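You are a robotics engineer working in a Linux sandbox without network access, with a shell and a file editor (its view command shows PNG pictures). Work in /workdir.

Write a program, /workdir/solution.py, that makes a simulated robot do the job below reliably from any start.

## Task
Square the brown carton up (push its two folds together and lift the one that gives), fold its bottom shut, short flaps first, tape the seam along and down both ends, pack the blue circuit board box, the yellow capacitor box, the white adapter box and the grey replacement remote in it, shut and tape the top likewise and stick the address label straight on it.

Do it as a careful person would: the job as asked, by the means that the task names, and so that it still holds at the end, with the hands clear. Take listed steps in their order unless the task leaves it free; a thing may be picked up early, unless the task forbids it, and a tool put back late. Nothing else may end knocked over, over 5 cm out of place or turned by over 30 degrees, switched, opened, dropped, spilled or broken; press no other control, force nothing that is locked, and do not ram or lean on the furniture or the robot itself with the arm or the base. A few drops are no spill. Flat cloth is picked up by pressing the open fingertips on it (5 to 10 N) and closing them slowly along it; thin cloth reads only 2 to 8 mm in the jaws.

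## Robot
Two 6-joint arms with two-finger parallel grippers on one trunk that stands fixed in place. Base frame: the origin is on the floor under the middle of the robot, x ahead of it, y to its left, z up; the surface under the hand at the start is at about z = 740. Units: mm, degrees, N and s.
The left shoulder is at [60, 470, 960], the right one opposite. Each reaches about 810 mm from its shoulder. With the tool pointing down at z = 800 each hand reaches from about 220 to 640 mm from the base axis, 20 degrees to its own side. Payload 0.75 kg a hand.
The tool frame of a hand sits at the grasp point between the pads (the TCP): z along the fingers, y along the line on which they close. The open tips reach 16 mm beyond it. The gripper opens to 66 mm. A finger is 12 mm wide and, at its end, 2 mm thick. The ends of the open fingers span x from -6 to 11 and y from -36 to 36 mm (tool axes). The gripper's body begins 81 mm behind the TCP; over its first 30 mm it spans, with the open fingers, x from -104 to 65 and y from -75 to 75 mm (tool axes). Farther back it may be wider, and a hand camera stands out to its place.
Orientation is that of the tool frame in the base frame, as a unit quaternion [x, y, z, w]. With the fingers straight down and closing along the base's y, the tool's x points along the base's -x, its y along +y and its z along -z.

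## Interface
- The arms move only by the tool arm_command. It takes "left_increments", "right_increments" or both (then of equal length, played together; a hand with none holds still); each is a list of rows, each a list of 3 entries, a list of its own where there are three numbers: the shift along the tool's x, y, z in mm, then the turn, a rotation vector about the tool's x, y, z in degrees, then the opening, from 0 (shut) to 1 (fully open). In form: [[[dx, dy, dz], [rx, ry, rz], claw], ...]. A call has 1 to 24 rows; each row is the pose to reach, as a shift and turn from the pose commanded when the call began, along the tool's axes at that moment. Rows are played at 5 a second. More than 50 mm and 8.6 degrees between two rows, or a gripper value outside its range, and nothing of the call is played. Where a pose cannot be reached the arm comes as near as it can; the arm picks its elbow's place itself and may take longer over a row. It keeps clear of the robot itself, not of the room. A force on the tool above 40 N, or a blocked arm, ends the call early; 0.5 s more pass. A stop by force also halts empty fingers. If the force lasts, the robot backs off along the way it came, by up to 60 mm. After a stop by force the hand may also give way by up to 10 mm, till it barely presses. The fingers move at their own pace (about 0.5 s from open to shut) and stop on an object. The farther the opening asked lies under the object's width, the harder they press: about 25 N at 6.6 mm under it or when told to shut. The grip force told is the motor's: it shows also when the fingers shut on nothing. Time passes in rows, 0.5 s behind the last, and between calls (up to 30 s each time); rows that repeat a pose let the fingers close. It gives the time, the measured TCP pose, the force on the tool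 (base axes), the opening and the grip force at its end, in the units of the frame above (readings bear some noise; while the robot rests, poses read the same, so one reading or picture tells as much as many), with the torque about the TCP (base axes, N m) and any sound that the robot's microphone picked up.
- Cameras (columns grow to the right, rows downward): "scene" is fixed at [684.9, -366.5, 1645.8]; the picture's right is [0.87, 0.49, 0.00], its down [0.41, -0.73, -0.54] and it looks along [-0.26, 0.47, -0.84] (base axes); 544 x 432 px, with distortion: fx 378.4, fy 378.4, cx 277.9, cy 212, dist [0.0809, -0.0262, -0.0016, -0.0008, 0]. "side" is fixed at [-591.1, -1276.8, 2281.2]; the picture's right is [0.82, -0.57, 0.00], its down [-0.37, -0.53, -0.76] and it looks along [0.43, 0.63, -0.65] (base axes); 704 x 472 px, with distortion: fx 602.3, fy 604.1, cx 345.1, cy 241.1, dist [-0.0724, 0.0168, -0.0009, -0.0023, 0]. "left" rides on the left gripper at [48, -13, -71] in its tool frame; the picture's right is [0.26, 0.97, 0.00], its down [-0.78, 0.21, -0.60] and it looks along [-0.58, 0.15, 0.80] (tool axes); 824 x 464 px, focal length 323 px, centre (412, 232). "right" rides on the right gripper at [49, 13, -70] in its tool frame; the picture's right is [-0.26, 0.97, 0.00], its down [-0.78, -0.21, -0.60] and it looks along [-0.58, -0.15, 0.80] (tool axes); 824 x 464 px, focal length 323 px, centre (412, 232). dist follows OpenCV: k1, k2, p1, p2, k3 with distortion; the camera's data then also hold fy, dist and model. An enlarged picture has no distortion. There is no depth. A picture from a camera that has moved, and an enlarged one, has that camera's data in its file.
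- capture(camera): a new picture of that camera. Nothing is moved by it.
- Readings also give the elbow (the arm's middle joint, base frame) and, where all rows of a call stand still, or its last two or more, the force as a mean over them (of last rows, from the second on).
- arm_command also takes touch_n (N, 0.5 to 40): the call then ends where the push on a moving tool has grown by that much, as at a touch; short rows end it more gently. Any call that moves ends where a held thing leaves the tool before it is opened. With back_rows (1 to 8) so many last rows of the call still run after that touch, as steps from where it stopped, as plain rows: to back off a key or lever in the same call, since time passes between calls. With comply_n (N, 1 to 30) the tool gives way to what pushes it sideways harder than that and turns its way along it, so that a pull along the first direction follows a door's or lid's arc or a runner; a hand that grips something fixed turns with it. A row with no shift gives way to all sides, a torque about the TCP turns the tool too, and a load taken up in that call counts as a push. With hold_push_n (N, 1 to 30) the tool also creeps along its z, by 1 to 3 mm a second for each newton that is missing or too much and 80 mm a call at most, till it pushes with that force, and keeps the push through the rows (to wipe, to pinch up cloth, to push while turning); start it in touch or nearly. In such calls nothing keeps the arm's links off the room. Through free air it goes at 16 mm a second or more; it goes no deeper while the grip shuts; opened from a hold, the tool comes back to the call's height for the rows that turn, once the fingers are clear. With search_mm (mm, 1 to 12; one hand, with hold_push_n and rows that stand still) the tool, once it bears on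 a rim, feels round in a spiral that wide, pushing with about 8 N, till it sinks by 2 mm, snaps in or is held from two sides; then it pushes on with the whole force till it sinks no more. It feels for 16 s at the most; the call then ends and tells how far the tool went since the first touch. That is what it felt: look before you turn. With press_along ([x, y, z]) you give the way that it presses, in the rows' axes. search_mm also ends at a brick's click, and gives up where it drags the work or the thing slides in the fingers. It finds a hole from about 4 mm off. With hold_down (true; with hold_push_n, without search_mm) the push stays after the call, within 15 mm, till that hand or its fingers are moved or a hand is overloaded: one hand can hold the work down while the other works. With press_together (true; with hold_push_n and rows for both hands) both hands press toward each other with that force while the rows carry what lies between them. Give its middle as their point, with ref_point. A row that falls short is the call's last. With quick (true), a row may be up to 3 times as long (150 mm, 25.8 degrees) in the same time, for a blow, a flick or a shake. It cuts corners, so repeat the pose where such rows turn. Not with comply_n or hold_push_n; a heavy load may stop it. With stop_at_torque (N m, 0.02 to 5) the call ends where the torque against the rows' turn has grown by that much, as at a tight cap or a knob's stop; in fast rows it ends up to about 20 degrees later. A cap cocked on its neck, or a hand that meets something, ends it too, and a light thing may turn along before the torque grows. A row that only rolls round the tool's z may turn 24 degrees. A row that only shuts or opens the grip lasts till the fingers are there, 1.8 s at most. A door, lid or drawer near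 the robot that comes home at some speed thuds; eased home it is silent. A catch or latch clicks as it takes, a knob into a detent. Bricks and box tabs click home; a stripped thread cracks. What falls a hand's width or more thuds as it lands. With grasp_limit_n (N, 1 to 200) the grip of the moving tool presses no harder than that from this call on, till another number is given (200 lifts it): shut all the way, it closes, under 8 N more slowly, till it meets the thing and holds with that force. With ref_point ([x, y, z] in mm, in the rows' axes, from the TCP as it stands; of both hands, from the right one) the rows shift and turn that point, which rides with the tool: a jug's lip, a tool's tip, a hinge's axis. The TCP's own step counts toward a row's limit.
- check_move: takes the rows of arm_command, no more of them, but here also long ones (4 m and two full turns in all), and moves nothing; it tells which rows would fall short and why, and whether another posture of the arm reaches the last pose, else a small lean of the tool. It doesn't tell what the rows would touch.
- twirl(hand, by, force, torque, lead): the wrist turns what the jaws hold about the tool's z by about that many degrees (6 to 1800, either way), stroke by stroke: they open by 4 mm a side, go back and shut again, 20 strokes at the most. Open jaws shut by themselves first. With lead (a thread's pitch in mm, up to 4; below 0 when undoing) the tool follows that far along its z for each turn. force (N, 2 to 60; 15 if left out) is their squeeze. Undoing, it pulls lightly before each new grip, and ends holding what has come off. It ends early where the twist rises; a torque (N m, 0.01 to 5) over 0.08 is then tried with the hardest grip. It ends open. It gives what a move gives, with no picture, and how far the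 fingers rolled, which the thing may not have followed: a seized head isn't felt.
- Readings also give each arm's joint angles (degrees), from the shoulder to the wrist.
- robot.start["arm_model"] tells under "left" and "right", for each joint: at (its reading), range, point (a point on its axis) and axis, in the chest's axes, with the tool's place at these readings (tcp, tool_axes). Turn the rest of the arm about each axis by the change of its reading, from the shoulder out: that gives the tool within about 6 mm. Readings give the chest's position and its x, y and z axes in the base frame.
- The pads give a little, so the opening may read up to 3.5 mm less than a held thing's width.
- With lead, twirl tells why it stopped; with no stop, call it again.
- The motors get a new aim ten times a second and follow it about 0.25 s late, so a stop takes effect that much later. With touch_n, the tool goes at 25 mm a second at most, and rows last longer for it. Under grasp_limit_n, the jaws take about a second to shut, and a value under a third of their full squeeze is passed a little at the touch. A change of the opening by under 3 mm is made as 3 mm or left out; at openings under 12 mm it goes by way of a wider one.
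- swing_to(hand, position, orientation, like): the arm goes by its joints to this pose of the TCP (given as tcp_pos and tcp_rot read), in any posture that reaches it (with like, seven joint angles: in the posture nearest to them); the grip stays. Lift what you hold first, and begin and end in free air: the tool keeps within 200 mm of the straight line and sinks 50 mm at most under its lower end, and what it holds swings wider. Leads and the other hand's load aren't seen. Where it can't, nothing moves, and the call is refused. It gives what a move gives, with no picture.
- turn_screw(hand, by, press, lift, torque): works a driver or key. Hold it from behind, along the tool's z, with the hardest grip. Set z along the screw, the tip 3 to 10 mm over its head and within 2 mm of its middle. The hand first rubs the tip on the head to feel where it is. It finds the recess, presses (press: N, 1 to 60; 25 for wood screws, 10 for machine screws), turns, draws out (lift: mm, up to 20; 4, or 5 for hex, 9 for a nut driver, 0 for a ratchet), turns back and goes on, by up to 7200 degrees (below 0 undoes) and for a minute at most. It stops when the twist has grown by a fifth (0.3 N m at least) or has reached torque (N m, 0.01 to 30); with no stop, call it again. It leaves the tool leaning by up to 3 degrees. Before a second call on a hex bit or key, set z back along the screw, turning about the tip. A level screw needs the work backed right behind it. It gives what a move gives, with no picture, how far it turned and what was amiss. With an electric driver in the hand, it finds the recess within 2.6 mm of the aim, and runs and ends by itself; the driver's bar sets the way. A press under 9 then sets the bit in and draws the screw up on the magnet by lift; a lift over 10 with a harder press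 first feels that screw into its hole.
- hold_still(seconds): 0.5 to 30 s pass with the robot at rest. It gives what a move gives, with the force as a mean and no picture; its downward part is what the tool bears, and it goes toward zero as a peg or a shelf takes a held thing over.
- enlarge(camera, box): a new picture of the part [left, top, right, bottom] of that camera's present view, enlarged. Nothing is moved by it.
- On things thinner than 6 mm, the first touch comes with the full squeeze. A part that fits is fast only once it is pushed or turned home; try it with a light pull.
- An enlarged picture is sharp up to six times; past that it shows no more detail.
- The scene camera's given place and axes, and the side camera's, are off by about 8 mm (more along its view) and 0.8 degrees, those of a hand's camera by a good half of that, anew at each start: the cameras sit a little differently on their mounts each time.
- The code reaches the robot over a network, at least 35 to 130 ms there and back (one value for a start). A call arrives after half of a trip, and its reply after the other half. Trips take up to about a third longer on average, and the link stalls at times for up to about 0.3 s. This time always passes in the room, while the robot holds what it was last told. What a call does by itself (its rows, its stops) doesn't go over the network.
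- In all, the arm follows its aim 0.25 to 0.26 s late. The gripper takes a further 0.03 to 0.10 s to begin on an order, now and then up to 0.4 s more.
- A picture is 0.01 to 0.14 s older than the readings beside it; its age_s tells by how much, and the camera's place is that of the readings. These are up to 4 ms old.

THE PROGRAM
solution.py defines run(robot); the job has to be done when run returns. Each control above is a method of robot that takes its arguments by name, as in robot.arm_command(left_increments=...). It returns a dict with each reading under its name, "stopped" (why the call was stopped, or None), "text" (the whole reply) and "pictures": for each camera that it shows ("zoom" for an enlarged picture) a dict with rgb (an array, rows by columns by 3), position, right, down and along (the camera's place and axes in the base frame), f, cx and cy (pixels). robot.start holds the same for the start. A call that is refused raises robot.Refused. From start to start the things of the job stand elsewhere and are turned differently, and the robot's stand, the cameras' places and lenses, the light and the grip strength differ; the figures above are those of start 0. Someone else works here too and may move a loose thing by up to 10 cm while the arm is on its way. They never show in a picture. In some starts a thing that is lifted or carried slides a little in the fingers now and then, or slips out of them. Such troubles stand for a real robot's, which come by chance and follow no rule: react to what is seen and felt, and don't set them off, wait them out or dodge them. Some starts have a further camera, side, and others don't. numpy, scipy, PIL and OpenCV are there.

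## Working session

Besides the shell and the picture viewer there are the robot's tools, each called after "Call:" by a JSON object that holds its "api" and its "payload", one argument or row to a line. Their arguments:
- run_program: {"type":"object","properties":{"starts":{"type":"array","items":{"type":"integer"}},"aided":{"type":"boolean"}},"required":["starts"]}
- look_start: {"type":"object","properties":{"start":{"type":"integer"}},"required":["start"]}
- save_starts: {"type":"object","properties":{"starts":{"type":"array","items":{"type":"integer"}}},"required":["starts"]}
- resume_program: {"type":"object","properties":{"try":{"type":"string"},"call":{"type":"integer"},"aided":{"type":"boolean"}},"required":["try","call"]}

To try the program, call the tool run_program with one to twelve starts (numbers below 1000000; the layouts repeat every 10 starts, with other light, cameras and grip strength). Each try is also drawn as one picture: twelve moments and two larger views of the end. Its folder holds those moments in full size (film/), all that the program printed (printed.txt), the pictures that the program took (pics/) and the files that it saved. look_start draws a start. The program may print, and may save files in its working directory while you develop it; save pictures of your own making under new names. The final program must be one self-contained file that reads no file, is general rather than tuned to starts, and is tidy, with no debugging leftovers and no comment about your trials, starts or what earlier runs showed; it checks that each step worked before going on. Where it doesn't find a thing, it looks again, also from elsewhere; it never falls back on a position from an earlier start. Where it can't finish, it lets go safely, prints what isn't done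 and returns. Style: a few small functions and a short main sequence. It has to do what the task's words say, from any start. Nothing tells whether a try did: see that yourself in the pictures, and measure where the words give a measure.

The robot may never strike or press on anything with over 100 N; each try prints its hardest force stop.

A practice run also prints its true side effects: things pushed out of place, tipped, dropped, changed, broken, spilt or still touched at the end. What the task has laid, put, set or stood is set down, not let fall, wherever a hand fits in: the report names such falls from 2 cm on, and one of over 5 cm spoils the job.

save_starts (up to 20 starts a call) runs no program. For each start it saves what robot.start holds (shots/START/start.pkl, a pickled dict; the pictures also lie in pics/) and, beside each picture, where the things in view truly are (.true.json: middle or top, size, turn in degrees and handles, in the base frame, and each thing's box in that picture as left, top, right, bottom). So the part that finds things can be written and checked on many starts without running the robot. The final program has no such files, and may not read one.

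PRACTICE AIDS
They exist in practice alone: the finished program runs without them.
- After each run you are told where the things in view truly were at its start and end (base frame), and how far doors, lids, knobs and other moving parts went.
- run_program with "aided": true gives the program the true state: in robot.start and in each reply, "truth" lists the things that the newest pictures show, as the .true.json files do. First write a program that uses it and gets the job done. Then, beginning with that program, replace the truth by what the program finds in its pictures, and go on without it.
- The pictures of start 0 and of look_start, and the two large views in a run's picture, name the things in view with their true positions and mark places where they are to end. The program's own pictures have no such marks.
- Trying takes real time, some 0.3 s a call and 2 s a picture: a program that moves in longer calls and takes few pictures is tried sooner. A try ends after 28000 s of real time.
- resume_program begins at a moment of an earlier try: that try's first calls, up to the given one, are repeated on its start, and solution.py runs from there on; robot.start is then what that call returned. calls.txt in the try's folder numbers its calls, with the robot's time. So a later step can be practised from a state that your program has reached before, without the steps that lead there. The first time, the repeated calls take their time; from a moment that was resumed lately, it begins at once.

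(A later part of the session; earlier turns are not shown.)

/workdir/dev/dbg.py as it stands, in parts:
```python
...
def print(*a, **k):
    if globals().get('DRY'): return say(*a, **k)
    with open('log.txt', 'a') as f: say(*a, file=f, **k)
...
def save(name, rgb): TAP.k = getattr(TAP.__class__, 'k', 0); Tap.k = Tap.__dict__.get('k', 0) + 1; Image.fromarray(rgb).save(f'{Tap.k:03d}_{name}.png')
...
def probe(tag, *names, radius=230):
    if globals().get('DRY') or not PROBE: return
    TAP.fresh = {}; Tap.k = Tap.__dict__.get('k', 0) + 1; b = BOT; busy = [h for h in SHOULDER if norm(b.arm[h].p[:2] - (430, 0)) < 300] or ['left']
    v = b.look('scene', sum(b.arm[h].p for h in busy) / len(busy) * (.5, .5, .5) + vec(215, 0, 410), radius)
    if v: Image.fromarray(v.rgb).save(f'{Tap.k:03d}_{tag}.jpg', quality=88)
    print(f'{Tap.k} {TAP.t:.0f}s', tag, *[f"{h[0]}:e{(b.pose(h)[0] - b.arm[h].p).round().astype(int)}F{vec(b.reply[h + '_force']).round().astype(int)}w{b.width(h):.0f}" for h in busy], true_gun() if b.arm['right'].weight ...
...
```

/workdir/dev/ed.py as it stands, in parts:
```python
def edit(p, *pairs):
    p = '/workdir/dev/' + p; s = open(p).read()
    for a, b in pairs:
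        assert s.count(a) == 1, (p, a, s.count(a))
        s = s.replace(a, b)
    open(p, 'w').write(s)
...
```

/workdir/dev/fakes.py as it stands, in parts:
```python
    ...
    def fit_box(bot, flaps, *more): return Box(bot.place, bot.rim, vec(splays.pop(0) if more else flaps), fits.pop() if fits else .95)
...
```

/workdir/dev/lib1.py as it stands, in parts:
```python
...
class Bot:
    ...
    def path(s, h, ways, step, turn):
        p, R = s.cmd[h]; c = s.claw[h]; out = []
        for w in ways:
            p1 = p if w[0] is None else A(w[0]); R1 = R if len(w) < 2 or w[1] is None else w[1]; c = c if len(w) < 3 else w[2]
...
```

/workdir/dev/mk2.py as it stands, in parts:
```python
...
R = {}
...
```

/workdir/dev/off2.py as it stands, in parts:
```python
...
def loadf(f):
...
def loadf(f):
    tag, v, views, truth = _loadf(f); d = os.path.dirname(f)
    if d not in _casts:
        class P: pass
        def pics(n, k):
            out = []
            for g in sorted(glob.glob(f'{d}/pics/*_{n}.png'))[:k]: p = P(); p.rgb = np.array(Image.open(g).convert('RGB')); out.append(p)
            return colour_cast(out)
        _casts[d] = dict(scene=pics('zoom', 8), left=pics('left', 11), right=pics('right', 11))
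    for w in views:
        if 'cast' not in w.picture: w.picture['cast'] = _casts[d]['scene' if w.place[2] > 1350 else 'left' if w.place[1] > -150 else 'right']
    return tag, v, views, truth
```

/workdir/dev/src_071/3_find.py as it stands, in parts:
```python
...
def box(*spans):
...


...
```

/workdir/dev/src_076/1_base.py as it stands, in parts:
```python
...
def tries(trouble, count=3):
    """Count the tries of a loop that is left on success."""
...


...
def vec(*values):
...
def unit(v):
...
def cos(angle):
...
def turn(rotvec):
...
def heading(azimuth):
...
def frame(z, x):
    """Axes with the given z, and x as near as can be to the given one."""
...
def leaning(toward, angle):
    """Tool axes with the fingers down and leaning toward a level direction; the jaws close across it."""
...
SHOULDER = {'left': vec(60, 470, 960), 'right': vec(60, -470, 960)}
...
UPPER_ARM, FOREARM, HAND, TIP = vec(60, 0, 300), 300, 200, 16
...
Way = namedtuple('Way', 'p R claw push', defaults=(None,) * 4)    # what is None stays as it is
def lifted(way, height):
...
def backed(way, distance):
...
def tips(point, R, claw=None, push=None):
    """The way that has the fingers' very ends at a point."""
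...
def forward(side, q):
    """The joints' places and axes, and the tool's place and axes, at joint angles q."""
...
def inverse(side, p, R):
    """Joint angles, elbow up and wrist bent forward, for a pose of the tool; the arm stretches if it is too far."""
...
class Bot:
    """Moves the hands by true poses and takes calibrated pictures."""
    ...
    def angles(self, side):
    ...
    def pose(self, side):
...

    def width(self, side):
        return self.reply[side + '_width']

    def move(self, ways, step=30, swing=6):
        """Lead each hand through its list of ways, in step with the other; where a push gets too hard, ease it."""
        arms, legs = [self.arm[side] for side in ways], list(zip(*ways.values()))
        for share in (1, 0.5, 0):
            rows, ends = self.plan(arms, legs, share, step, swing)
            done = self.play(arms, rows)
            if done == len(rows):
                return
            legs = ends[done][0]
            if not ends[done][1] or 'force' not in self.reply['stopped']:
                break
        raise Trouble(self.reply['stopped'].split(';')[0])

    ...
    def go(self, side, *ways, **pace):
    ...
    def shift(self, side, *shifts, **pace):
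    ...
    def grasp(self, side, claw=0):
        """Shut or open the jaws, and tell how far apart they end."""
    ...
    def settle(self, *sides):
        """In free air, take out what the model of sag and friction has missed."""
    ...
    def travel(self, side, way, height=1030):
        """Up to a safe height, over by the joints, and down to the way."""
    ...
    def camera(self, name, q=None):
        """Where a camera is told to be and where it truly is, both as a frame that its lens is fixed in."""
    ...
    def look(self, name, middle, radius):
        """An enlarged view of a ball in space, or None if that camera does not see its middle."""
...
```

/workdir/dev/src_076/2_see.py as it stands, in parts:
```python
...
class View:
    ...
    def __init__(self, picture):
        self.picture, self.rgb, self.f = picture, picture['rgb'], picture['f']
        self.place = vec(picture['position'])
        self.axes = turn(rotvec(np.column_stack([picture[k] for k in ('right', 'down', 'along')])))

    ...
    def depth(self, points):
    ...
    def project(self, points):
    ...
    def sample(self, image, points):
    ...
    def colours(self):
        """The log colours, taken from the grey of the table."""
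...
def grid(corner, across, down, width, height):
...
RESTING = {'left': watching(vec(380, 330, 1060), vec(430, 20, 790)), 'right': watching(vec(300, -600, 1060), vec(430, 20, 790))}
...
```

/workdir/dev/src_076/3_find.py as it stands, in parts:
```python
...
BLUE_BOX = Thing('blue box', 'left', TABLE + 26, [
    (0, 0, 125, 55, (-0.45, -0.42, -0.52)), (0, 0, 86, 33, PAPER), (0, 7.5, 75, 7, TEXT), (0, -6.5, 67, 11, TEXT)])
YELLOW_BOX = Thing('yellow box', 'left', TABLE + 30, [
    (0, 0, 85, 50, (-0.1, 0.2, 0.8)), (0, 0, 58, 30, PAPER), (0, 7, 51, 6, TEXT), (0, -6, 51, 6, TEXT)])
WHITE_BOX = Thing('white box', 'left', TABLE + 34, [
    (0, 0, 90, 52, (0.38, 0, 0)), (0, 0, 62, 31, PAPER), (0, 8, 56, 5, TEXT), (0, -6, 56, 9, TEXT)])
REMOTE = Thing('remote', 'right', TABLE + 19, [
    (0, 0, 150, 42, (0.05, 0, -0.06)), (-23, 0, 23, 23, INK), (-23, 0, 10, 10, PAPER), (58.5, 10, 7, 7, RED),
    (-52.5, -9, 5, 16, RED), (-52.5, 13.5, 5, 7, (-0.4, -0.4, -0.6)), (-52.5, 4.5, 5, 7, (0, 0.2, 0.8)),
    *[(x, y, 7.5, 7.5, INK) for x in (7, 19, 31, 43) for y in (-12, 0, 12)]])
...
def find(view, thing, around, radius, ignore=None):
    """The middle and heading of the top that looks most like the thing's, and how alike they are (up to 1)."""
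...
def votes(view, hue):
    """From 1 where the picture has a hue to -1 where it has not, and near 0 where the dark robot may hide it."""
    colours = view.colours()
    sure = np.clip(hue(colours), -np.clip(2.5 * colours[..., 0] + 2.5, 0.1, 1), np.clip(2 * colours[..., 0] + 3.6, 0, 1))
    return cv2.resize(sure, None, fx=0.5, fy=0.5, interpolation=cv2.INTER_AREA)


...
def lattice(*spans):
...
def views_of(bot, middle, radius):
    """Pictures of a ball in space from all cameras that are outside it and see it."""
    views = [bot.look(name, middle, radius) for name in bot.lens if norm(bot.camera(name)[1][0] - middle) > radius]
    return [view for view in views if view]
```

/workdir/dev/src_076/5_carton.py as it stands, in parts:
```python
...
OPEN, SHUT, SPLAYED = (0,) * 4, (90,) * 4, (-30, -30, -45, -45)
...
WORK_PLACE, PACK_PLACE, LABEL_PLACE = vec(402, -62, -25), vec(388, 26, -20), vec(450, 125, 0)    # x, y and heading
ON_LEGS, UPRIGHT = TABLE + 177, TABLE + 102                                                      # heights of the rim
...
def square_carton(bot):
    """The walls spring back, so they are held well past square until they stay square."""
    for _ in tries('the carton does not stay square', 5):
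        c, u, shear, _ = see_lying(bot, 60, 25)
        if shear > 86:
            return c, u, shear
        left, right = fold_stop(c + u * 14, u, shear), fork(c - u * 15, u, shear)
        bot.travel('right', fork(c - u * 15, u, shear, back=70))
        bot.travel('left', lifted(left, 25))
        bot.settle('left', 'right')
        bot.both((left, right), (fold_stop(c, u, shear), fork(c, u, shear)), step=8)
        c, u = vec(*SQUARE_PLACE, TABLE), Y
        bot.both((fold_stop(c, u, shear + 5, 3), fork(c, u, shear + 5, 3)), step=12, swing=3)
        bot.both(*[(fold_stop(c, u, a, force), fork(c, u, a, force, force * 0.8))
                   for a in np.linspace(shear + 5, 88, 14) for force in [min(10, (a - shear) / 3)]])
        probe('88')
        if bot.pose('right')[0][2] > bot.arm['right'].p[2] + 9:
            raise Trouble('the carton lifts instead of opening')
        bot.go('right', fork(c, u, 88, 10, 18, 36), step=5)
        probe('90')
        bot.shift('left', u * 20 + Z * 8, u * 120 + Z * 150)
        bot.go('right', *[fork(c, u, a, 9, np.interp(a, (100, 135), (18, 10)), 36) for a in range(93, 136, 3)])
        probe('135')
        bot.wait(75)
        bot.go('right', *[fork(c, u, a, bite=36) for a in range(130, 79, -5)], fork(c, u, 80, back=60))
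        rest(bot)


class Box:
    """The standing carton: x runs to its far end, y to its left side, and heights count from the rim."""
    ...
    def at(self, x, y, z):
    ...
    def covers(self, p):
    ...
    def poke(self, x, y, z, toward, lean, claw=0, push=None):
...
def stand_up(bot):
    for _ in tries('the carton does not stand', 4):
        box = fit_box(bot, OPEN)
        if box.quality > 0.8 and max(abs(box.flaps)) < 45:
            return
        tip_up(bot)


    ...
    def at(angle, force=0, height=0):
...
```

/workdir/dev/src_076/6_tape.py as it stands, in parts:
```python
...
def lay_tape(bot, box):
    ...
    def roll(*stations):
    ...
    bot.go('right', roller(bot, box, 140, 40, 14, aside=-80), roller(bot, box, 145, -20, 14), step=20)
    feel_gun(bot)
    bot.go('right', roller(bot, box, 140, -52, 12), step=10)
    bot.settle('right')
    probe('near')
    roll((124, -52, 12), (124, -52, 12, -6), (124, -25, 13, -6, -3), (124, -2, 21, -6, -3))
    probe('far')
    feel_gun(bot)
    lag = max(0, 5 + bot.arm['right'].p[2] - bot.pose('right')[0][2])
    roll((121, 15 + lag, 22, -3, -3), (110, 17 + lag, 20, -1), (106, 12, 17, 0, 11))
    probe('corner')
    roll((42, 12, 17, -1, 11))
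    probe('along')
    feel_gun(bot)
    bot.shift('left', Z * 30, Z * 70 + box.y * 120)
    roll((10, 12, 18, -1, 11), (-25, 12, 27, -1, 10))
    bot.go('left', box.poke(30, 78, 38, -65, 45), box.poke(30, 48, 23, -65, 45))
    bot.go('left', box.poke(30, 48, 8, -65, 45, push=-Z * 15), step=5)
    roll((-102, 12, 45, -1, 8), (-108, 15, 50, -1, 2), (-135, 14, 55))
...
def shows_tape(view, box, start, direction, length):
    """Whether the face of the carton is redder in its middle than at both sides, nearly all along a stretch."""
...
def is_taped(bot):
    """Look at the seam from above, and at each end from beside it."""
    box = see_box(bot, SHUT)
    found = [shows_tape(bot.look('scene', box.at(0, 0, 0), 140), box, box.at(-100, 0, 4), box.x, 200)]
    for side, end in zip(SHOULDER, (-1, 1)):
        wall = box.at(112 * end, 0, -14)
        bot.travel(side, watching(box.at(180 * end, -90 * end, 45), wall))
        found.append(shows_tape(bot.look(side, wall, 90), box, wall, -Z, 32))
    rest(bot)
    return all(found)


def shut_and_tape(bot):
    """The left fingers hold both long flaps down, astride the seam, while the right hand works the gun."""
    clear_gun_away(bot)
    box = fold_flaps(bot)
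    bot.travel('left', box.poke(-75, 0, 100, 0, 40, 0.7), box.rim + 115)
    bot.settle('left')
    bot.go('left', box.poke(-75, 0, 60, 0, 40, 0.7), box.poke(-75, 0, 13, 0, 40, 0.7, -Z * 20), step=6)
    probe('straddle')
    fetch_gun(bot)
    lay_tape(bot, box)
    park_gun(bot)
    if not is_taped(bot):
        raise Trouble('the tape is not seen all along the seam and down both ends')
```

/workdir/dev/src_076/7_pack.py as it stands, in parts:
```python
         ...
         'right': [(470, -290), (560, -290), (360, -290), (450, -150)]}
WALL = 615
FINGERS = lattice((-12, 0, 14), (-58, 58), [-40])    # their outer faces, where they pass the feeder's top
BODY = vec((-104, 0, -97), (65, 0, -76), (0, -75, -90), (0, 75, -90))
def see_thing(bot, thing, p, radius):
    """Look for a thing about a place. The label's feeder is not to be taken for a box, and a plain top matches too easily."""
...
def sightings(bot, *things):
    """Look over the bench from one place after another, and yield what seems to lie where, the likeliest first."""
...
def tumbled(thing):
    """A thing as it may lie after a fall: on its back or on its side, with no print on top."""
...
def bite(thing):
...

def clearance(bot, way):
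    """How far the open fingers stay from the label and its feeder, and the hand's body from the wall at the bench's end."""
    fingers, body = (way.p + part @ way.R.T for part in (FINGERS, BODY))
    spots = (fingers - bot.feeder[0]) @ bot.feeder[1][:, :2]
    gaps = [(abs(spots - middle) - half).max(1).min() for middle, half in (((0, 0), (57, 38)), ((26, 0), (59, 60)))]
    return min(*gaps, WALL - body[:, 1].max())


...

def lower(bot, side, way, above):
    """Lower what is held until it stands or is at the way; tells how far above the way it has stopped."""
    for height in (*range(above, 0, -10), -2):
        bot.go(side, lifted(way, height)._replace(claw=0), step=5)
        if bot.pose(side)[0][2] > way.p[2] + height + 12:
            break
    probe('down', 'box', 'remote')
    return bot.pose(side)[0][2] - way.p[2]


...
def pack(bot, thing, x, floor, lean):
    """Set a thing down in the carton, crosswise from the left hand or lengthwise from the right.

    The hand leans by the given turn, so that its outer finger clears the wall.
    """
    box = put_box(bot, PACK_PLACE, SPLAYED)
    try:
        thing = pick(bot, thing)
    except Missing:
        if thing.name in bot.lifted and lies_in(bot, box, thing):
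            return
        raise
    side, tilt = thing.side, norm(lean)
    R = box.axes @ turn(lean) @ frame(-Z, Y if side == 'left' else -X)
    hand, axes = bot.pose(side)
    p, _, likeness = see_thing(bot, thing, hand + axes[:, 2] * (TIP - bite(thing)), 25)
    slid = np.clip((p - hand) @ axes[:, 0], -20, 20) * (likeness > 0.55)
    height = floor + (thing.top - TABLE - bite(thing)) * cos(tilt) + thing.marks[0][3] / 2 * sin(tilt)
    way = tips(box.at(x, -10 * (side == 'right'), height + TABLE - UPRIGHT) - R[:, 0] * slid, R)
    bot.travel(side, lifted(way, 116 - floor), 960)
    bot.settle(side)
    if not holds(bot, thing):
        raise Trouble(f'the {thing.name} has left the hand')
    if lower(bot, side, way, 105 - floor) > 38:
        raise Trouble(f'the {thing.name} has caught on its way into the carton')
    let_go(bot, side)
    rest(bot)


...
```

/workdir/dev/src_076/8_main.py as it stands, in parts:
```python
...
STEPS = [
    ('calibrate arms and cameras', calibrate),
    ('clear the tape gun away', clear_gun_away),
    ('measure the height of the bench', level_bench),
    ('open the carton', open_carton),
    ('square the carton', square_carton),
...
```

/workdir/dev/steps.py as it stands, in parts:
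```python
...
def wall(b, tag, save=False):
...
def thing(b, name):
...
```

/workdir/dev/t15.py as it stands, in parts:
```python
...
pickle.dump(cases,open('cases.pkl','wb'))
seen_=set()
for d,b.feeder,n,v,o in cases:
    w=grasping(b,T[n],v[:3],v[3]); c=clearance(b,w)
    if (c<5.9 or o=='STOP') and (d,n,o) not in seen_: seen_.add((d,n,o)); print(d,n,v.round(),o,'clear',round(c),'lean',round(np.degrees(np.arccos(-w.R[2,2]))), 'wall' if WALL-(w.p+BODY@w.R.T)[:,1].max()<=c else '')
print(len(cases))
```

View /tmp/m.png

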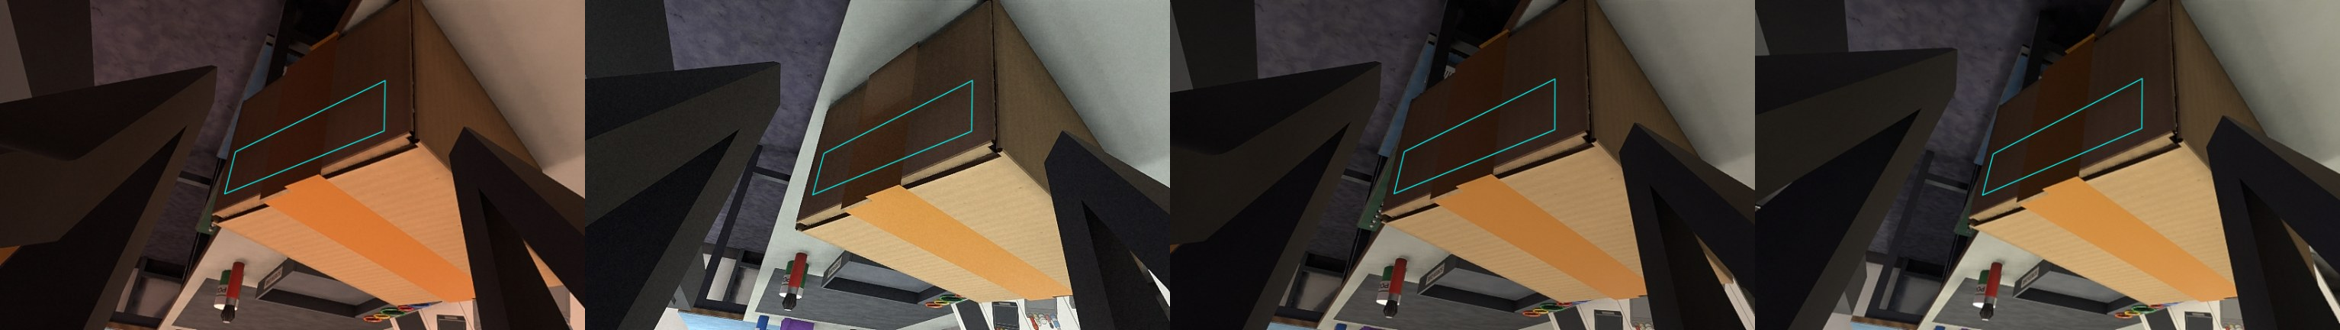

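```bash
cd /workdir/dev && cat >> off2.py <<'E'
def note(*a): pass
E
cat > t16.py <<'E'
from off2 import *
import re
def stat(view, box):
    red = view.sample(view.colours(), grid(box.at(-100,0,4) - box.y * 60, box.y, box.x * 2, 121, 100))[..., 1]
    return np.percentile(red[:, 48:73].mean(1) - np.c_[red[:, :18], red[:, -18:]].mean(1), 15)*100
for d in sorted(glob.glob('/workdir/runs/076_*')):
    L=open(d+'/log.txt').read().split('\n'); out=[]; rim=ON_LEGS; lastbox=None
    for i,l in enumerate(L):
        if l.startswith('-- 8'): rim=UPRIGHT
        m=re.match(r'(\d+) \d+s box',l)
        if m: lastbox=int(m[1]); li=i
        if (l.startswith('tape [') and li==i-1) or ' straddle ' in l:
            tag,v,views,tr=loadf(f'{d}/{lastbox:03d}_box.pkl'); box=Box(v[:3],rim)
            out.append(('T' if l[0]=='t' else 'u')+'/'.join(f'{stat(w,box):.0f}' for w in views))
    print(d[-2:],*out)
E
python3 t16.py
cat > t17.py <<'E'
from off2 import *
import re
T={t.name:t for t in (BLUE_BOX,YELLOW_BOX,WHITE_BOX,REMOTE)}
for d in sorted(glob.glob('/workdir/runs/076_*'))[:9]:
    out=[]
    for f in sorted(glob.glob(d+'/*_r25.pkl')):
        tag,v,views,tr=loadf(f); t=T[tag[:-4]]; k=int(os.path.basename(f)[:3])
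        key=[n for n in tr if t.name.split()[0] in n and 'goal' not in n]
        g=sorted(x for x in glob.glob(d+'/*_r110.pkl') if int(os.path.basename(x)[:3])<k)[-1]; _,v0,_,tr0=loadf(g)
        if not key or key[0] not in tr0: continue
        true=vec(tr[key[0]]['centre'])+vec(v0[:3])-vec(tr0[key[0]]['centre']); e=(vec(v[:3])-true)@heading(v0[3])
        r=[]
        for th in (t,t._replace(fine=False)):
            p,a,q=find(views[0],th,true+heading(v0[3])*8,25); r.append(f'{(p-true)@heading(v0[3]):+.0f}q{q:.2f}')
        out.append(t.name[0]+' '+','.join(r))
    print(d[-2:],' | '.join(out))
E
python3 t17.py
```

```text
33 u-9/-0/-0 T15/20/19 u-11/-0/-0 T14/20/20
39 u-2/-0/-0 T21/5/18 u-2/-4/-0 T21/14/20
40 u-1/-0/-0 T21/18/18 u-1/0/-0 T20/16/20
41
42 u-1/-1/-0 T18/18/19 u-4/-0/-0 T18/21/20
43 u-1/-0/-0 T-1/-8/-1 u-2/-0/-1 T-1/-8/-1 u-1/-0/-0 T21/17/17 u-1/-0/-0 T22/14/19
44 u-2/-0/-0 T19/19/16
45 u-2/-0/-0 T19/15/17 u-2/-0/-0 T19/14/18
46 u0/-0/-0 T16/15/18 u-15/-1/-0 T16/12/19
47 u0/-0/-0 T15/17/17 u-13/-0/-0 T15/16/18
48 u-10/-0/-0 T4/18/19 u-12/-0/-0 T4/17/20
49 u-1/-0/-1 T14/17/18 u-11/-3/-0 T14/14/20
33 b -1q0.53,-3q0.46 | y -1q0.72,-1q0.64 | w -0q0.34,+64q0.40 | r +1q0.44,+1q0.44
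39 b -0q0.58,-2q0.62 | y -0q0.71,-1q0.73 | w -0q0.33,+56q0.38 | r +1q0.53,+1q0.49
40 b -0q0.59,+1q0.59 | y +0q0.74,-0q0.69 | w +37q0.34,+51q0.44 | r +1q0.54,+0q0.47
41 
42 b +1q0.56,+4q0.45 | y +0q0.74,+0q0.63 | w +56q0.25,+54q0.38 | r +1q0.50,+1q0.49
43 b +1q0.58,-1q0.58 | y -1q0.74,-1q0.68 | w -1q0.39,+33q0.39 | r -0q0.47,+0q0.49
44 b -1q0.60,-5q0.54 | y +0q0.74,+0q0.64
45 b +2q0.54,+2q0.51 | y +0q0.74,+1q0.71 | w +1q0.44,+35q0.41 | r -1q0.54,-1q0.51
46 b +1q0.55,+2q0.48 | y +1q0.76,+1q0.67 | w +1q0.44,+44q0.37 | r +0q0.53,+1q0.52
```

```bash
cd /workdir/dev && cat ed.py && python3 - <<'E'
def rep(f, a, b):
    s=open(f).read(); assert s.count(a)==1, (f, a[:50], s.count(a)); open(f,'w').write(s.replace(a,b))
def span(f, a, b, new):
    s=open(f).read(); i=s.index(a); j=s.index(b,i); open(f,'w').write(s[:i]+new+s[j:])
# arms in the way
rep('src/1_base.py', '''    def move(self, ways, step=30, swing=6):''', '''    def limbs(self):
        """Points all along both arms."""
        poses = [forward(side, self.angles(side)) for side in SHOULDER]
        return np.vstack([np.linspace(a, b, 7) for places, _, tool, _ in poses for a, b in zip(places, [*places[1:], tool])])

    def move(self, ways, step=30, swing=6):''')
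rep('src/2_see.py', '''        self.place = vec(picture['position'])
''', '''        self.place, self.screens = vec(picture['position']), []    # screens are places where an arm is in the way
''')
rep('src/3_find.py', '''    """From 1 where the picture has a hue to -1 where it has not, and near 0 where the dark robot may hide it."""
    colours = view.colours()
    sure = np.clip(hue(colours), -np.clip(2.5 * colours[..., 0] + 2.5, 0.1, 1), np.clip(2 * colours[..., 0] + 3.6, 0, 1))
''', '''    """From 1 where the picture has a hue to -1 where it has not, and near 0 where the robot may hide it."""
    colours = view.colours()
    lacking = np.clip(2.5 * colours[..., 0] + 2.5, 0.1, 1)
    for spot in view.screens:
        cv2.circle(lacking, view.project(spot).astype(int).tolist(), int(75 * view.f / view.depth(spot)), 0.05, -1)
    sure = np.clip(hue(colours), -lacking, np.clip(2 * colours[..., 0] + 3.6, 0, 1))
''')
span('src/3_find.py', '''    views = [bot.look(name, middle, radius) for name in bot.lens''', '''    return [view for view in views if view]''', '''    views = [bot.look(name, middle, radius) for name in bot.lens if norm(bot.camera(name)[1][0] - middle) > radius]
    for view in filter(None, views):
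        view.screens = [spot for spot in bot.limbs() if 400 < view.depth(spot) < view.depth(middle) - radius]
''')
rep('src/5_carton.py', 'if box.quality > 0.8 and max', 'if box.quality > 0.7 and max')
# taping
rep('src/6_tape.py', '''    found = [shows_tape(bot.look('scene', box.at(0, 0, 0), 140), box, box.at(-100, 0, 4), box.x, 200)]
''', '''    found = [any([shows_tape(view, box, box.at(-100, 0, 4), box.x, 200) for view in views_of(bot, box.at(0, 0, 0), 140)])]
''')
span('src/6_tape.py', '''    lag = max(0, 5''', '''    probe('corner')''', '''    for k in tries('the roller does not get onto the top', 2):
        lag = 12 * k + max(0, 5 - bot.lag('right'))
        roll((121, 15 + lag, 22, -3, -3), (110, 17 + lag, 20, -1), (106, 12, 17, 0, 11))
        if bot.lag('right') > -12:
            break
        roll((124, -2, 21, -6, -3))
'''.replace("bot.lag(", "bot.above("). replace("lag = ", "rise = ").replace("+ lag", "+ rise"))
rep('src/1_base.py', '''    def width(self, side):''', '''    def above(self, side):
        """How much higher a hand is than it was asked to be."""
        return self.pose(side)[0][2] - self.arm[side].p[2]

    def width(self, side):''')
rep('src/5_carton.py', "if bot.pose('right')[0][2] > bot.arm['right'].p[2] + 9:", "if bot.above('right') > 9:")
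rep('src/7_pack.py', "if bot.pose(side)[0][2] > way.p[2] + height + 12:", "if bot.above(side) > 12:")
span('src/6_tape.py', "    bot.travel('left', box.poke(-75, 0, 100", "    probe('straddle')", '''    bot.travel('left', box.poke(-75, 0, 100, 0, 40, 1), box.rim + 115)
    bot.settle('left')
    bot.go('left', *[box.poke(-75, 0, z, 0, 40, claw, -Z * force)
                     for z, claw, force in ((60, 1, 0), (38, 1, 9), (25, 0.85, 15), (13, 0.7, 20))], step=6)
''')
# picking
rep('src/7_pack.py', "FINGERS = lattice((-12, 0, 14), (-58, 58), [-40])    #", "FINGERS = lattice((-22, 0, 22), (-58, 58), [-40])    #")
rep('src/7_pack.py', "WALL = 615\n", "WALL, TIGHT = 615, -8\n")
span('src/7_pack.py', "def clearance(", "def lower(", '''def wall_gap(way):
    return WALL - (way.p + BODY @ way.R.T)[:, 1].max()


def clearance(bot, way):
    """How far the open fingers stay from the label and its feeder, and the hand's body from the wall at the bench's end."""
    spots = (way.p + FINGERS @ way.R.T - bot.feeder[0]) @ bot.feeder[1][:, :2]
    gaps = [(abs(spots - middle) - half).max(1).min() for middle, half in (((0, 0), (57, 38)), ((26, 0), (59, 60)))]
    return min(*gaps, wall_gap(way))


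def grasping(bot, thing, p, angle):
    """The jaws across a thing, off its middle or leaning only to keep clear; the hand's bulk is away from the wall."""
    along = heading(angle) * -np.sign(cos(angle + 60 * (thing.side == 'left')))
    ways = [tips(vec(*p[:2], thing.top - bite(thing)) + along * off, frame(-Z, along) @ turn(X * lean), 1)
            for lean in (0, -6, 6, -12, 12, -18, 18) for off in (0, -12, 12, -24, 24)]
    return max(ways, key=lambda way: min(clearance(bot, way), 6))


def hovering(way, p, height):
    """On the way down to a thing at p, with the hand's camera over it as far as the wall allows."""
    ahead = (height - 35) / 3 + (height > 35) * ((p - way.p) @ way.R[:, 0])
    way = Way(backed(way, height).p + way.R[:, 0] * ahead, way.R, 1)
    return way._replace(p=way.p + Y * min(0, wall_gap(way)))


def follow(bot, thing, p, angle):
    """Come down on a thing in stages, looking anew at each, and from higher up again if it is not where it was.

    Returns its place and heading, or None if it is lost.
    """
    for stage, height in enumerate((150, 70, 35, 70, 70)):
        way = grasping(bot, thing, p, angle)
        if clearance(bot, way) < -45 or Box(bot.place, bot.rim).covers(p):
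            break
        bot.travel(thing.side, hovering(way, p, height if clearance(bot, way) > TIGHT else max(height, 80)), 850)
        bot.settle(thing.side)
        spot, turned, likeness = see_thing(bot, thing, vec(*p[:2], thing.top), 110)
        if likeness > 0.5:
            moved, p, angle = norm((spot - p)[:2]) > 8, spot, turned
            if stage > 1 and not moved:
                return p, angle
        elif height > 35:
            break
    return None


def holds(bot, thing):
    return -6 < bot.width(thing.side) - thing.marks[0][3] < 8


def take(bot, thing, way):
    """Lower the jaws round a thing and lift it; tells whether they hold it."""
    side, arm = thing.side, bot.arm[thing.side]
    with contextlib.suppress(Trouble):
        bot.go(side, backed(way, arm.p[2] - way.p[2]), way, step=10)
    if norm(bot.pose(side)[0] - way.p) < 10:
        bot.grasp(side)
    probe('grasp', thing.name[:4])
    if holds(bot, thing):
        arm.source = way
        bot.lifted.add(thing.name)
    else:
        bot.grasp(side, 1)
    bot.go(side, backed(way, 80)._replace(claw=None), step=12)
    return arm.source is not None


def drag(bot, thing, p):
    """Draw a thing out of a tight place under the shut fingertips; returns where it should be now."""
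    side, toward = thing.side, unit(vec(*OPEN_BENCH[thing.side] - p[:2], 0))
    way = tips(vec(*p[:2], thing.top), leaning(-toward, 35), 0, -Z * 8)
    bot.travel(side, backed(way, 50), 900)
    bot.settle(side)
    bot.go(side, way, way._replace(p=way.p + toward * 45), step=6)
    probe('drag', thing.name[:4])
    bot.shift(side, Z * 5, Z * 80 + toward * 40, step=15)
    return p + toward * 45


def pick(bot, wanted):
    """Find a thing and lift it; returns it as it lay, and how far its middle is from the fingers."""
    for thing, *place in sightings(bot, wanted, *tumbled(wanted)):
        for _ in range(3):
            place = follow(bot, thing, *place)
            if not place:
                break
            way = grasping(bot, thing, *place)
            if clearance(bot, way) > TIGHT and take(bot, thing, way):
                return thing, (place[0] - way.p) @ way.R[:, 0]
            if not thing.fine:
                break
            place = drag(bot, thing, place[0]), place[1]


''')
rep('src/7_pack.py', "WALL, TIGHT", "OPEN_BENCH = {'left': vec(400, 330), 'right': vec(430, -260)}\nWALL, TIGHT")
rep('src/7_pack.py', "        thing = pick(bot, thing)\n", "        thing, off = pick(bot, thing)\n")
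span('src/7_pack.py', "    p, _, likeness = see_thing(bot, thing, hand", "    height = floor", '''    middle = hand + axes @ (off, 0, TIP - bite(thing))
    p, _, likeness = see_thing(bot, thing, middle, 25)
    off += np.clip((p - middle) @ axes[:, 0], -20, 20) * (likeness > 0.4)
''')
rep('src/7_pack.py', "R[:, 0] * slid", "R[:, 0] * off")
E
sed -i 's/^seen_=set()/seen_=set(); print()/; s/print(d,n,v.round(),o,/print(d,n,v.round(),o,"off",round((v[:3]-w.p)@w.R[:,0]),/; s/if (c<5.9 or o==.STOP.)/if (c<5.9 or abs((v[:3]-w.p)@w.R[:,0])>3 or w.R[2,2]>-.999)/' t15.py; python3 t15.py; cat fakes.py | head -40
```

```text
def edit(p, *pairs):
    p = '/workdir/dev/' + p; s = open(p).read()
    for a, b in pairs:
        assert s.count(a) == 1, (p, a, s.count(a))
        s = s.replace(a, b)
    open(p, 'w').write(s)
def between(p, a, b, new):
    p = '/workdir/dev/' + p; s = open(p).read(); i = s.index(a); j = s.index(b, i) if b else len(s)
    open(p, 'w').write(s[:i] + new + s[j:])

073_start26 white box [557. 493. 772. 279.] w56 off 24 clear 6 lean 12 
073_start30 white box [513. 405. 774. 262.] w54 off 12 clear 6 lean 12 
073_start35 blue box [485. 546. 769.  -0.] w57 off 0 clear 18 lean 12 wall
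073_start37 blue box [335. 539. 768.   1.] w55 off 0 clear 12 lean 6 wall
075_start26 white box [558. 496. 773. 280.] w56 off 24 clear 7 lean 12 
075_start28 blue box [458. 570. 768. 153.] w59 off 24 clear 10 lean 12 wall
075_start33 blue box [354. 546. 764.  30.] w55 off 12 clear 10 lean 0 wall
075_start35 blue box [487. 546. 766.  -1.] w57 off 0 clear 17 lean 12 wall
075_start35 blue box [484. 541. 766. 178.] w55 off 0 clear 10 lean 6 wall
075_start37 blue box [337. 539. 766.   1.] w55 off 0 clear 12 lean 6 wall
076_start33 blue box [356. 546. 766.  30.] w55 off 12 clear 10 lean 0 wall
076_start39 yellow box [485. 554. 773. 144.] w50 off 12 clear 8 lean 0 wall
076_start40 blue box [414. 538. 767.   1.] w55 off 0 clear 14 lean 6 wall
076_start40 white box [510. 409. 774. 262.] STOP off 24 clear 11 lean 12 
076_start40 white box [510. 408. 774. 262.] w54 off 12 clear 6 lean 12 
076_start43 blue box [358. 545. 767.  30.] w55 off 12 clear 12 lean 0 wall
076_start44 white box [418. 557. 777.  90.] STOP off 24 clear 17 lean 0 wall
076_start46 white box [557. 495. 773. 279.] w56 off 24 clear 8 lean 12 
076_start47 blue box [336. 538. 767.   1.] w55 off 0 clear 13 lean 6 wall
076_start47 white box [537. 510. 775. 243.] w56 off 24 clear 10 lean 12 
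076_start47 white box [535. 512. 774. 242.] w57 off 24 clear 7 lean 6 
076_start49 yellow box [486. 553. 773. 144.] w49 off 12 clear 9 lean 0 wall
105
FAKE_WIDTH = {'left': 3, 'right': 22}
def fake():
    G = globals(); lying = [(452, 243, 97, 2), (452, 243, 97, 2), (452, 243, 97, 2), (440, 130, 75, 2), (440, 130, 75, 33), (440, 130, 108, 33), (440, 35, 90, 90)]; fits = [0.5]; splays = [(0, 0, 0, 0), (80, 80, 0, 0), (80, 80, 0, 0), (80, 80, 50, 0), (80, 80, 50, 50), (0, 0, 0, 0), (0, 0, -40, -40), SPLAYED, (-35, -35, -48, -48), (80, 80, -48, -48), (80, 80, 50, -48), (80, 80, -48, 50), (80, 80, 50, 50)]
    def calibrate(bot): rest(bot)
    def see_lying(bot, *a, **k): v = lying.pop(0) if len(lying) > 1 else lying[0]; return vec(v[0], v[1], TABLE), heading(v[2]), v[3], TABLE
    def see_gun(bot, middle, *s):
        t = TAP.truth['red tape gun']; R = turn(Z * t['yaw'])
        return PARKING if middle[0] < 190 else (vec(t['centre']) - R @ (GUN_MIDDLE * (1, 1, 0)), R)
    def feel_gun(bot): bot.grip = bot.taken[0], turn(Y * -17) @ bot.taken[1]; bot.arm['right'].lever = -bot.taken[0] @ bot.grip[1]
    def fit_box(bot, flaps, *more): return Box(bot.place, bot.rim, vec(splays.pop(0) if more else flaps), fits.pop() if fits else .95)
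    def find(view, thing, around, radius, ignore=None):
        t = [t for n, t in TAP.truth.items() if thing.name.split()[0] in n and 'feeder' not in n][0]; FAKE_WIDTH[thing.side] = thing.marks[0][3]
        if radius < 30 or thing is STUCK_LABEL: return around, 0, .9
        return vec(*t['centre'][:2], thing.top), t['yaw'] + 90 * (thing is LABEL), .9
    def take(bot, *a, f=take_gun): FAKE_WIDTH['right'] = 22; f(bot, *a)
    def shows_tape(view, *a): assert view; return True
    G.update(find=find, take_gun=take, shows_tape=shows_tape)
    G.update(see_lying=see_lying, see_gun=see_gun, feel_gun=feel_gun, fit_box=fit_box); STAGES[0] = (calibrate,)
    if 'fake2' in G: fake2()
```

```bash
cd /workdir/dev && sed -i "s/        if 'cast' not in w.picture:/        w.__dict__.setdefault('screens', [])\n        if 'cast' not in w.picture:/" off2.py && cat > t18.py <<'E'
from off2 import *
class B:
    limbs = Bot.limbs
    def angles(s, h): return inverse(h, RESTING[h].p, RESTING[h].R)
    def camera(s, n): return None, (V[n].place,)
    def look(s, n, *a): return V[n]
    lens = ['scene', 'left', 'right']; place = WORK_PLACE; rim = ON_LEGS
b = B()
for run, k in (('076_start41', 20), ('076_start41', 25), ('076_start46', 21), ('076_start46', 26), ('076_start43', 26)):
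    f = sorted(glob.glob(f'/workdir/runs/{run}/*_box.pkl')); f = [x for x in f if int(os.path.basename(x)[:3]) >= k][0]
    tag, v, views, tr = loadf(f); V = dict(zip(b.lens, views)); box = fit_box(b, OPEN)
    print(run, k, v.round(), '->', box.place.round(), box.flaps.round(), round(box.quality, 2), [len(w.screens) for w in views])
    if k == 25: Image.fromarray(np.hstack([cv2.resize(views[0].rgb, None, fx=.5, fy=.5), np.uint8(np.dstack([votes(views[0], warmth) * 127 + 127] * 3))])).save('/tmp/m.png')
E
python3 t18.py
cat > x3.py <<'E'
STAGES = [s[1:] for s in STEPS]
HEAR = False
FORCED = set()
def take(bot, thing, way, _take=take):
    x = [t for t in TAP.start['truth'] if t['name'] == 'brown carton'][0]['centre'][0]
    if thing.name not in FORCED and (abs(x - 492) < 4 or abs(x - 412) < 4 or abs(x - 502) < 4 or globals().get('DRY')):
        FORCED.add(thing.name); print('FORCED drag'); return False
    return _take(bot, thing, way)
E
sed -i 's/    def take(bot, \*a, f=take_gun)/    def take_(bot, *a, f=take_gun)/; s/take_gun=take,/take_gun=take_,/' fakes.py; ./mk2.py x3.py; for n in 0 2 4 5 7 9; do echo $n; ./dry2.py $n | cut -c1-200; done
```

```text
076_start41 20 [446.  63.  -0.  92.  45. -17.  79.  78.] -> [446.  55.   4.] [  44.  -20.   79. -109.] 0.86 [42, 0, 0]
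076_start41 25 [388. -78. -26.  91.   2.   0.   1.  -7.] -> [388. -78. -26.] [ 4.  0.  1. -1.] 0.94 [42, 0, 0]
076_start46 21 [391. -66. -25.  90.   1.   5.   1.  -0.] -> [391. -66. -25.] [ 1.  5.  1. -0.] 0.96 [42, 0, 0]
076_start46 26 [391. -65. -25.  90.   1.   5.   2.  -0.] -> [391. -66. -25.] [ 1.  6.  1. -0.] 0.96 [42, 0, 0]
076_start43 26 [383. -77. -27.  89.   1.   8.  -0.   1.] -> [383. -77. -27.] [ 1.  8. -0.  1.] 0.95 [42, 0, 0]
0
left attempt:1594 pack:1463 p=[320.  25. 898.] reach 583 low 957 q=[ 55.  51.  43.  12. 103. -54.]
left pack:1467 lower:1422 p=[320.  25. 894.] reach 583 low 953 q=[ 55.  51.  43.  12. 102. -54.]
left pack:1469 let_go:1433 p=[327.  23. 857.] reach 581 low 915 q=[ 55.  54.  44.  11.  98. -55.]
 dry done 565 calls 1377 s
2
File "<string>", line 1712, in run
  File "<string>", line 1594, in attempt
  File "<string>", line 1450, in pack
  File "<string>", line 1412, in pick
  File "<string>", line 1720, in take
IndexError: list index out of range

 dry done 244 calls 643 s
4
 dry done 566 calls 1387 s
5
right calibrate:1727 rest:493 p=[278.  20. 988.] reach 586 low 1064 q=[66. 41. 41.  0. 99. 66.]
right pick:1416 drag:1396 p=[ 449. -256.  813.] reach 337 low 838 q=[ 35.  20. 124. -77.  14.  96.]
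right pick:1416 drag:1398 p=[ 477. -251.  772.] reach 363 low 797 q=[ 33.  30. 118. -93.  12. 112.]
 dry done 568 calls 1389 s
7
right pick:1416 drag:1396 p=[ 423. -265.  813.] reach 532 low 838 q=[ 31.  49.  69.  -2.  98. 177.]
right pick:1416 drag:1398 p=[ 400. -281.  772.] reach 504 low 797 q=[ 30.  48.  79.  -2.  88. 177.]
right pick:1416 drag:1400 p=[ 470. -233.  852.] reach 591 low 877 q=[ 31.  60.  37.  -2. 117. 176.]
right pick:1408 follow:1359 p=[ 448. -246.  852.] reach 565 low 877 q=[ 31.  52.  54.  -2. 109. 176.]
 dry done 563 calls 1371 s
9
 dry done 567 calls 1396 s
```

View /tmp/m.png

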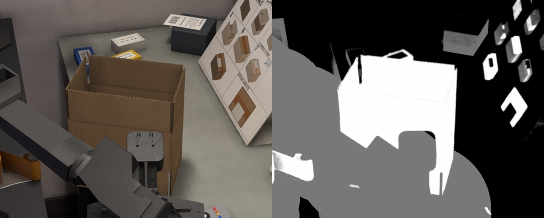

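```bash
cd /workdir/dev && python3 - <<'E'
from ed import *
edit('src/7_pack.py', ("leaning(-toward, 35), 0, -Z * 8)", "leaning(heading(45), 20), 0, -Z * 8)"),
 ("    bot.travel(side, backed(way, 50), 900)", "    bot.travel(side, backed(way, 30), 900)"),
 ("    bot.shift(side, Z * 5, Z * 80 + toward * 40, step=15)", "    bot.shift(side, Z * 5, Z * 80, step=15)"),
 ("""    off += np.clip((p - middle) @ axes[:, 0], -20, 20) * (likeness > 0.4)
""", """    off += np.clip((p - middle) @ axes[:, 0], -20, 20) * (likeness > 0.4)
    room = max(0, 120 - thing.marks[0][2]) / 2
"""), ("R[:, 0] * off, R)", "R[:, 0] * (off - np.clip(off, -room, room)), R)"))
edit('x3.py', ("""    x = [t for t in TAP.start['truth'] if t['name'] == 'brown carton'][0]['centre'][0]
""", """    x = [t for t in TAP.start['truth'] if t['name'] == 'white adapter box']; x = x[0]['centre'][1] if x else 0
"""), ("(abs(x - 492) < 4 or abs(x - 412) < 4 or abs(x - 502) < 4 or", "(abs(x - 400) < 2 or abs(x - 410) < 2 or abs(x - 421) < 2 or abs(x - 425) < 1.2 or"))
E
./mk2.py x3.py; for n in 0 1 2 3 4 5 6 7 8 9; do ./dry2.py $n | cut -c1-200 | grep -v calibrate & done; wait; sed -n '/^def pack/,/^    rest/p' src/7_pack.py
```

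```text
 dry done 560 calls 1351 s
 dry done 566 calls 1386 s
right pick:1416 drag:1398 p=[ 379. -258.  774.] reach 316 low 823 q=[ 31.  21. 128.  22.  12. -35.]
 dry done 561 calls 1363 s
 dry done 562 calls 1360 s
right pick:1416 drag:1398 p=[ 385. -312.  774.] reach 298 low 823 q=[ 22.  19. 132.  37.  13. -59.]
 dry done 561 calls 1355 s
 dry done 564 calls 1366 s
right pick:1416 drag:1398 p=[ 388. -290.  774.] reach 309 low 823 q=[ 25.  20. 130.  31.  13. -49.]
 dry done 558 calls 1342 s
 dry done 563 calls 1375 s
 dry done 568 calls 1389 s
 dry done 563 calls 1373 s
def pack(bot, thing, x, floor, lean):
    """Set a thing down in the carton, crosswise from the left hand or lengthwise from the right.

    The hand leans by the given turn, so that its outer finger clears the wall.
    """
    box = put_box(bot, PACK_PLACE, SPLAYED)
    try:
        thing, off = pick(bot, thing)
    except Missing:
        if thing.name in bot.lifted and lies_in(bot, box, thing):
            return
        raise
    side, tilt = thing.side, norm(lean)
    R = box.axes @ turn(lean) @ frame(-Z, Y if side == 'left' else -X)
    hand, axes = bot.pose(side)
    middle = hand + axes @ (off, 0, TIP - bite(thing))
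    p, _, likeness = see_thing(bot, thing, middle, 25)
    off += np.clip((p - middle) @ axes[:, 0], -20, 20) * (likeness > 0.4)
    room = max(0, 120 - thing.marks[0][2]) / 2
    height = floor + (thing.top - TABLE - bite(thing)) * cos(tilt) + thing.marks[0][3] / 2 * sin(tilt)
    way = tips(box.at(x, -10 * (side == 'right'), height + TABLE - UPRIGHT) - R[:, 0] * (off - np.clip(off, -room, room)), R)
    bot.travel(side, lifted(way, 116 - floor), 960)
    bot.settle(side)
    if not holds(bot, thing):
        raise Trouble(f'the {thing.name} has left the hand')
    if lower(bot, side, way, 105 - floor) > 38:
        raise Trouble(f'the {thing.name} has caught on its way into the carton')
    let_go(bot, side)
    rest(bot)
```

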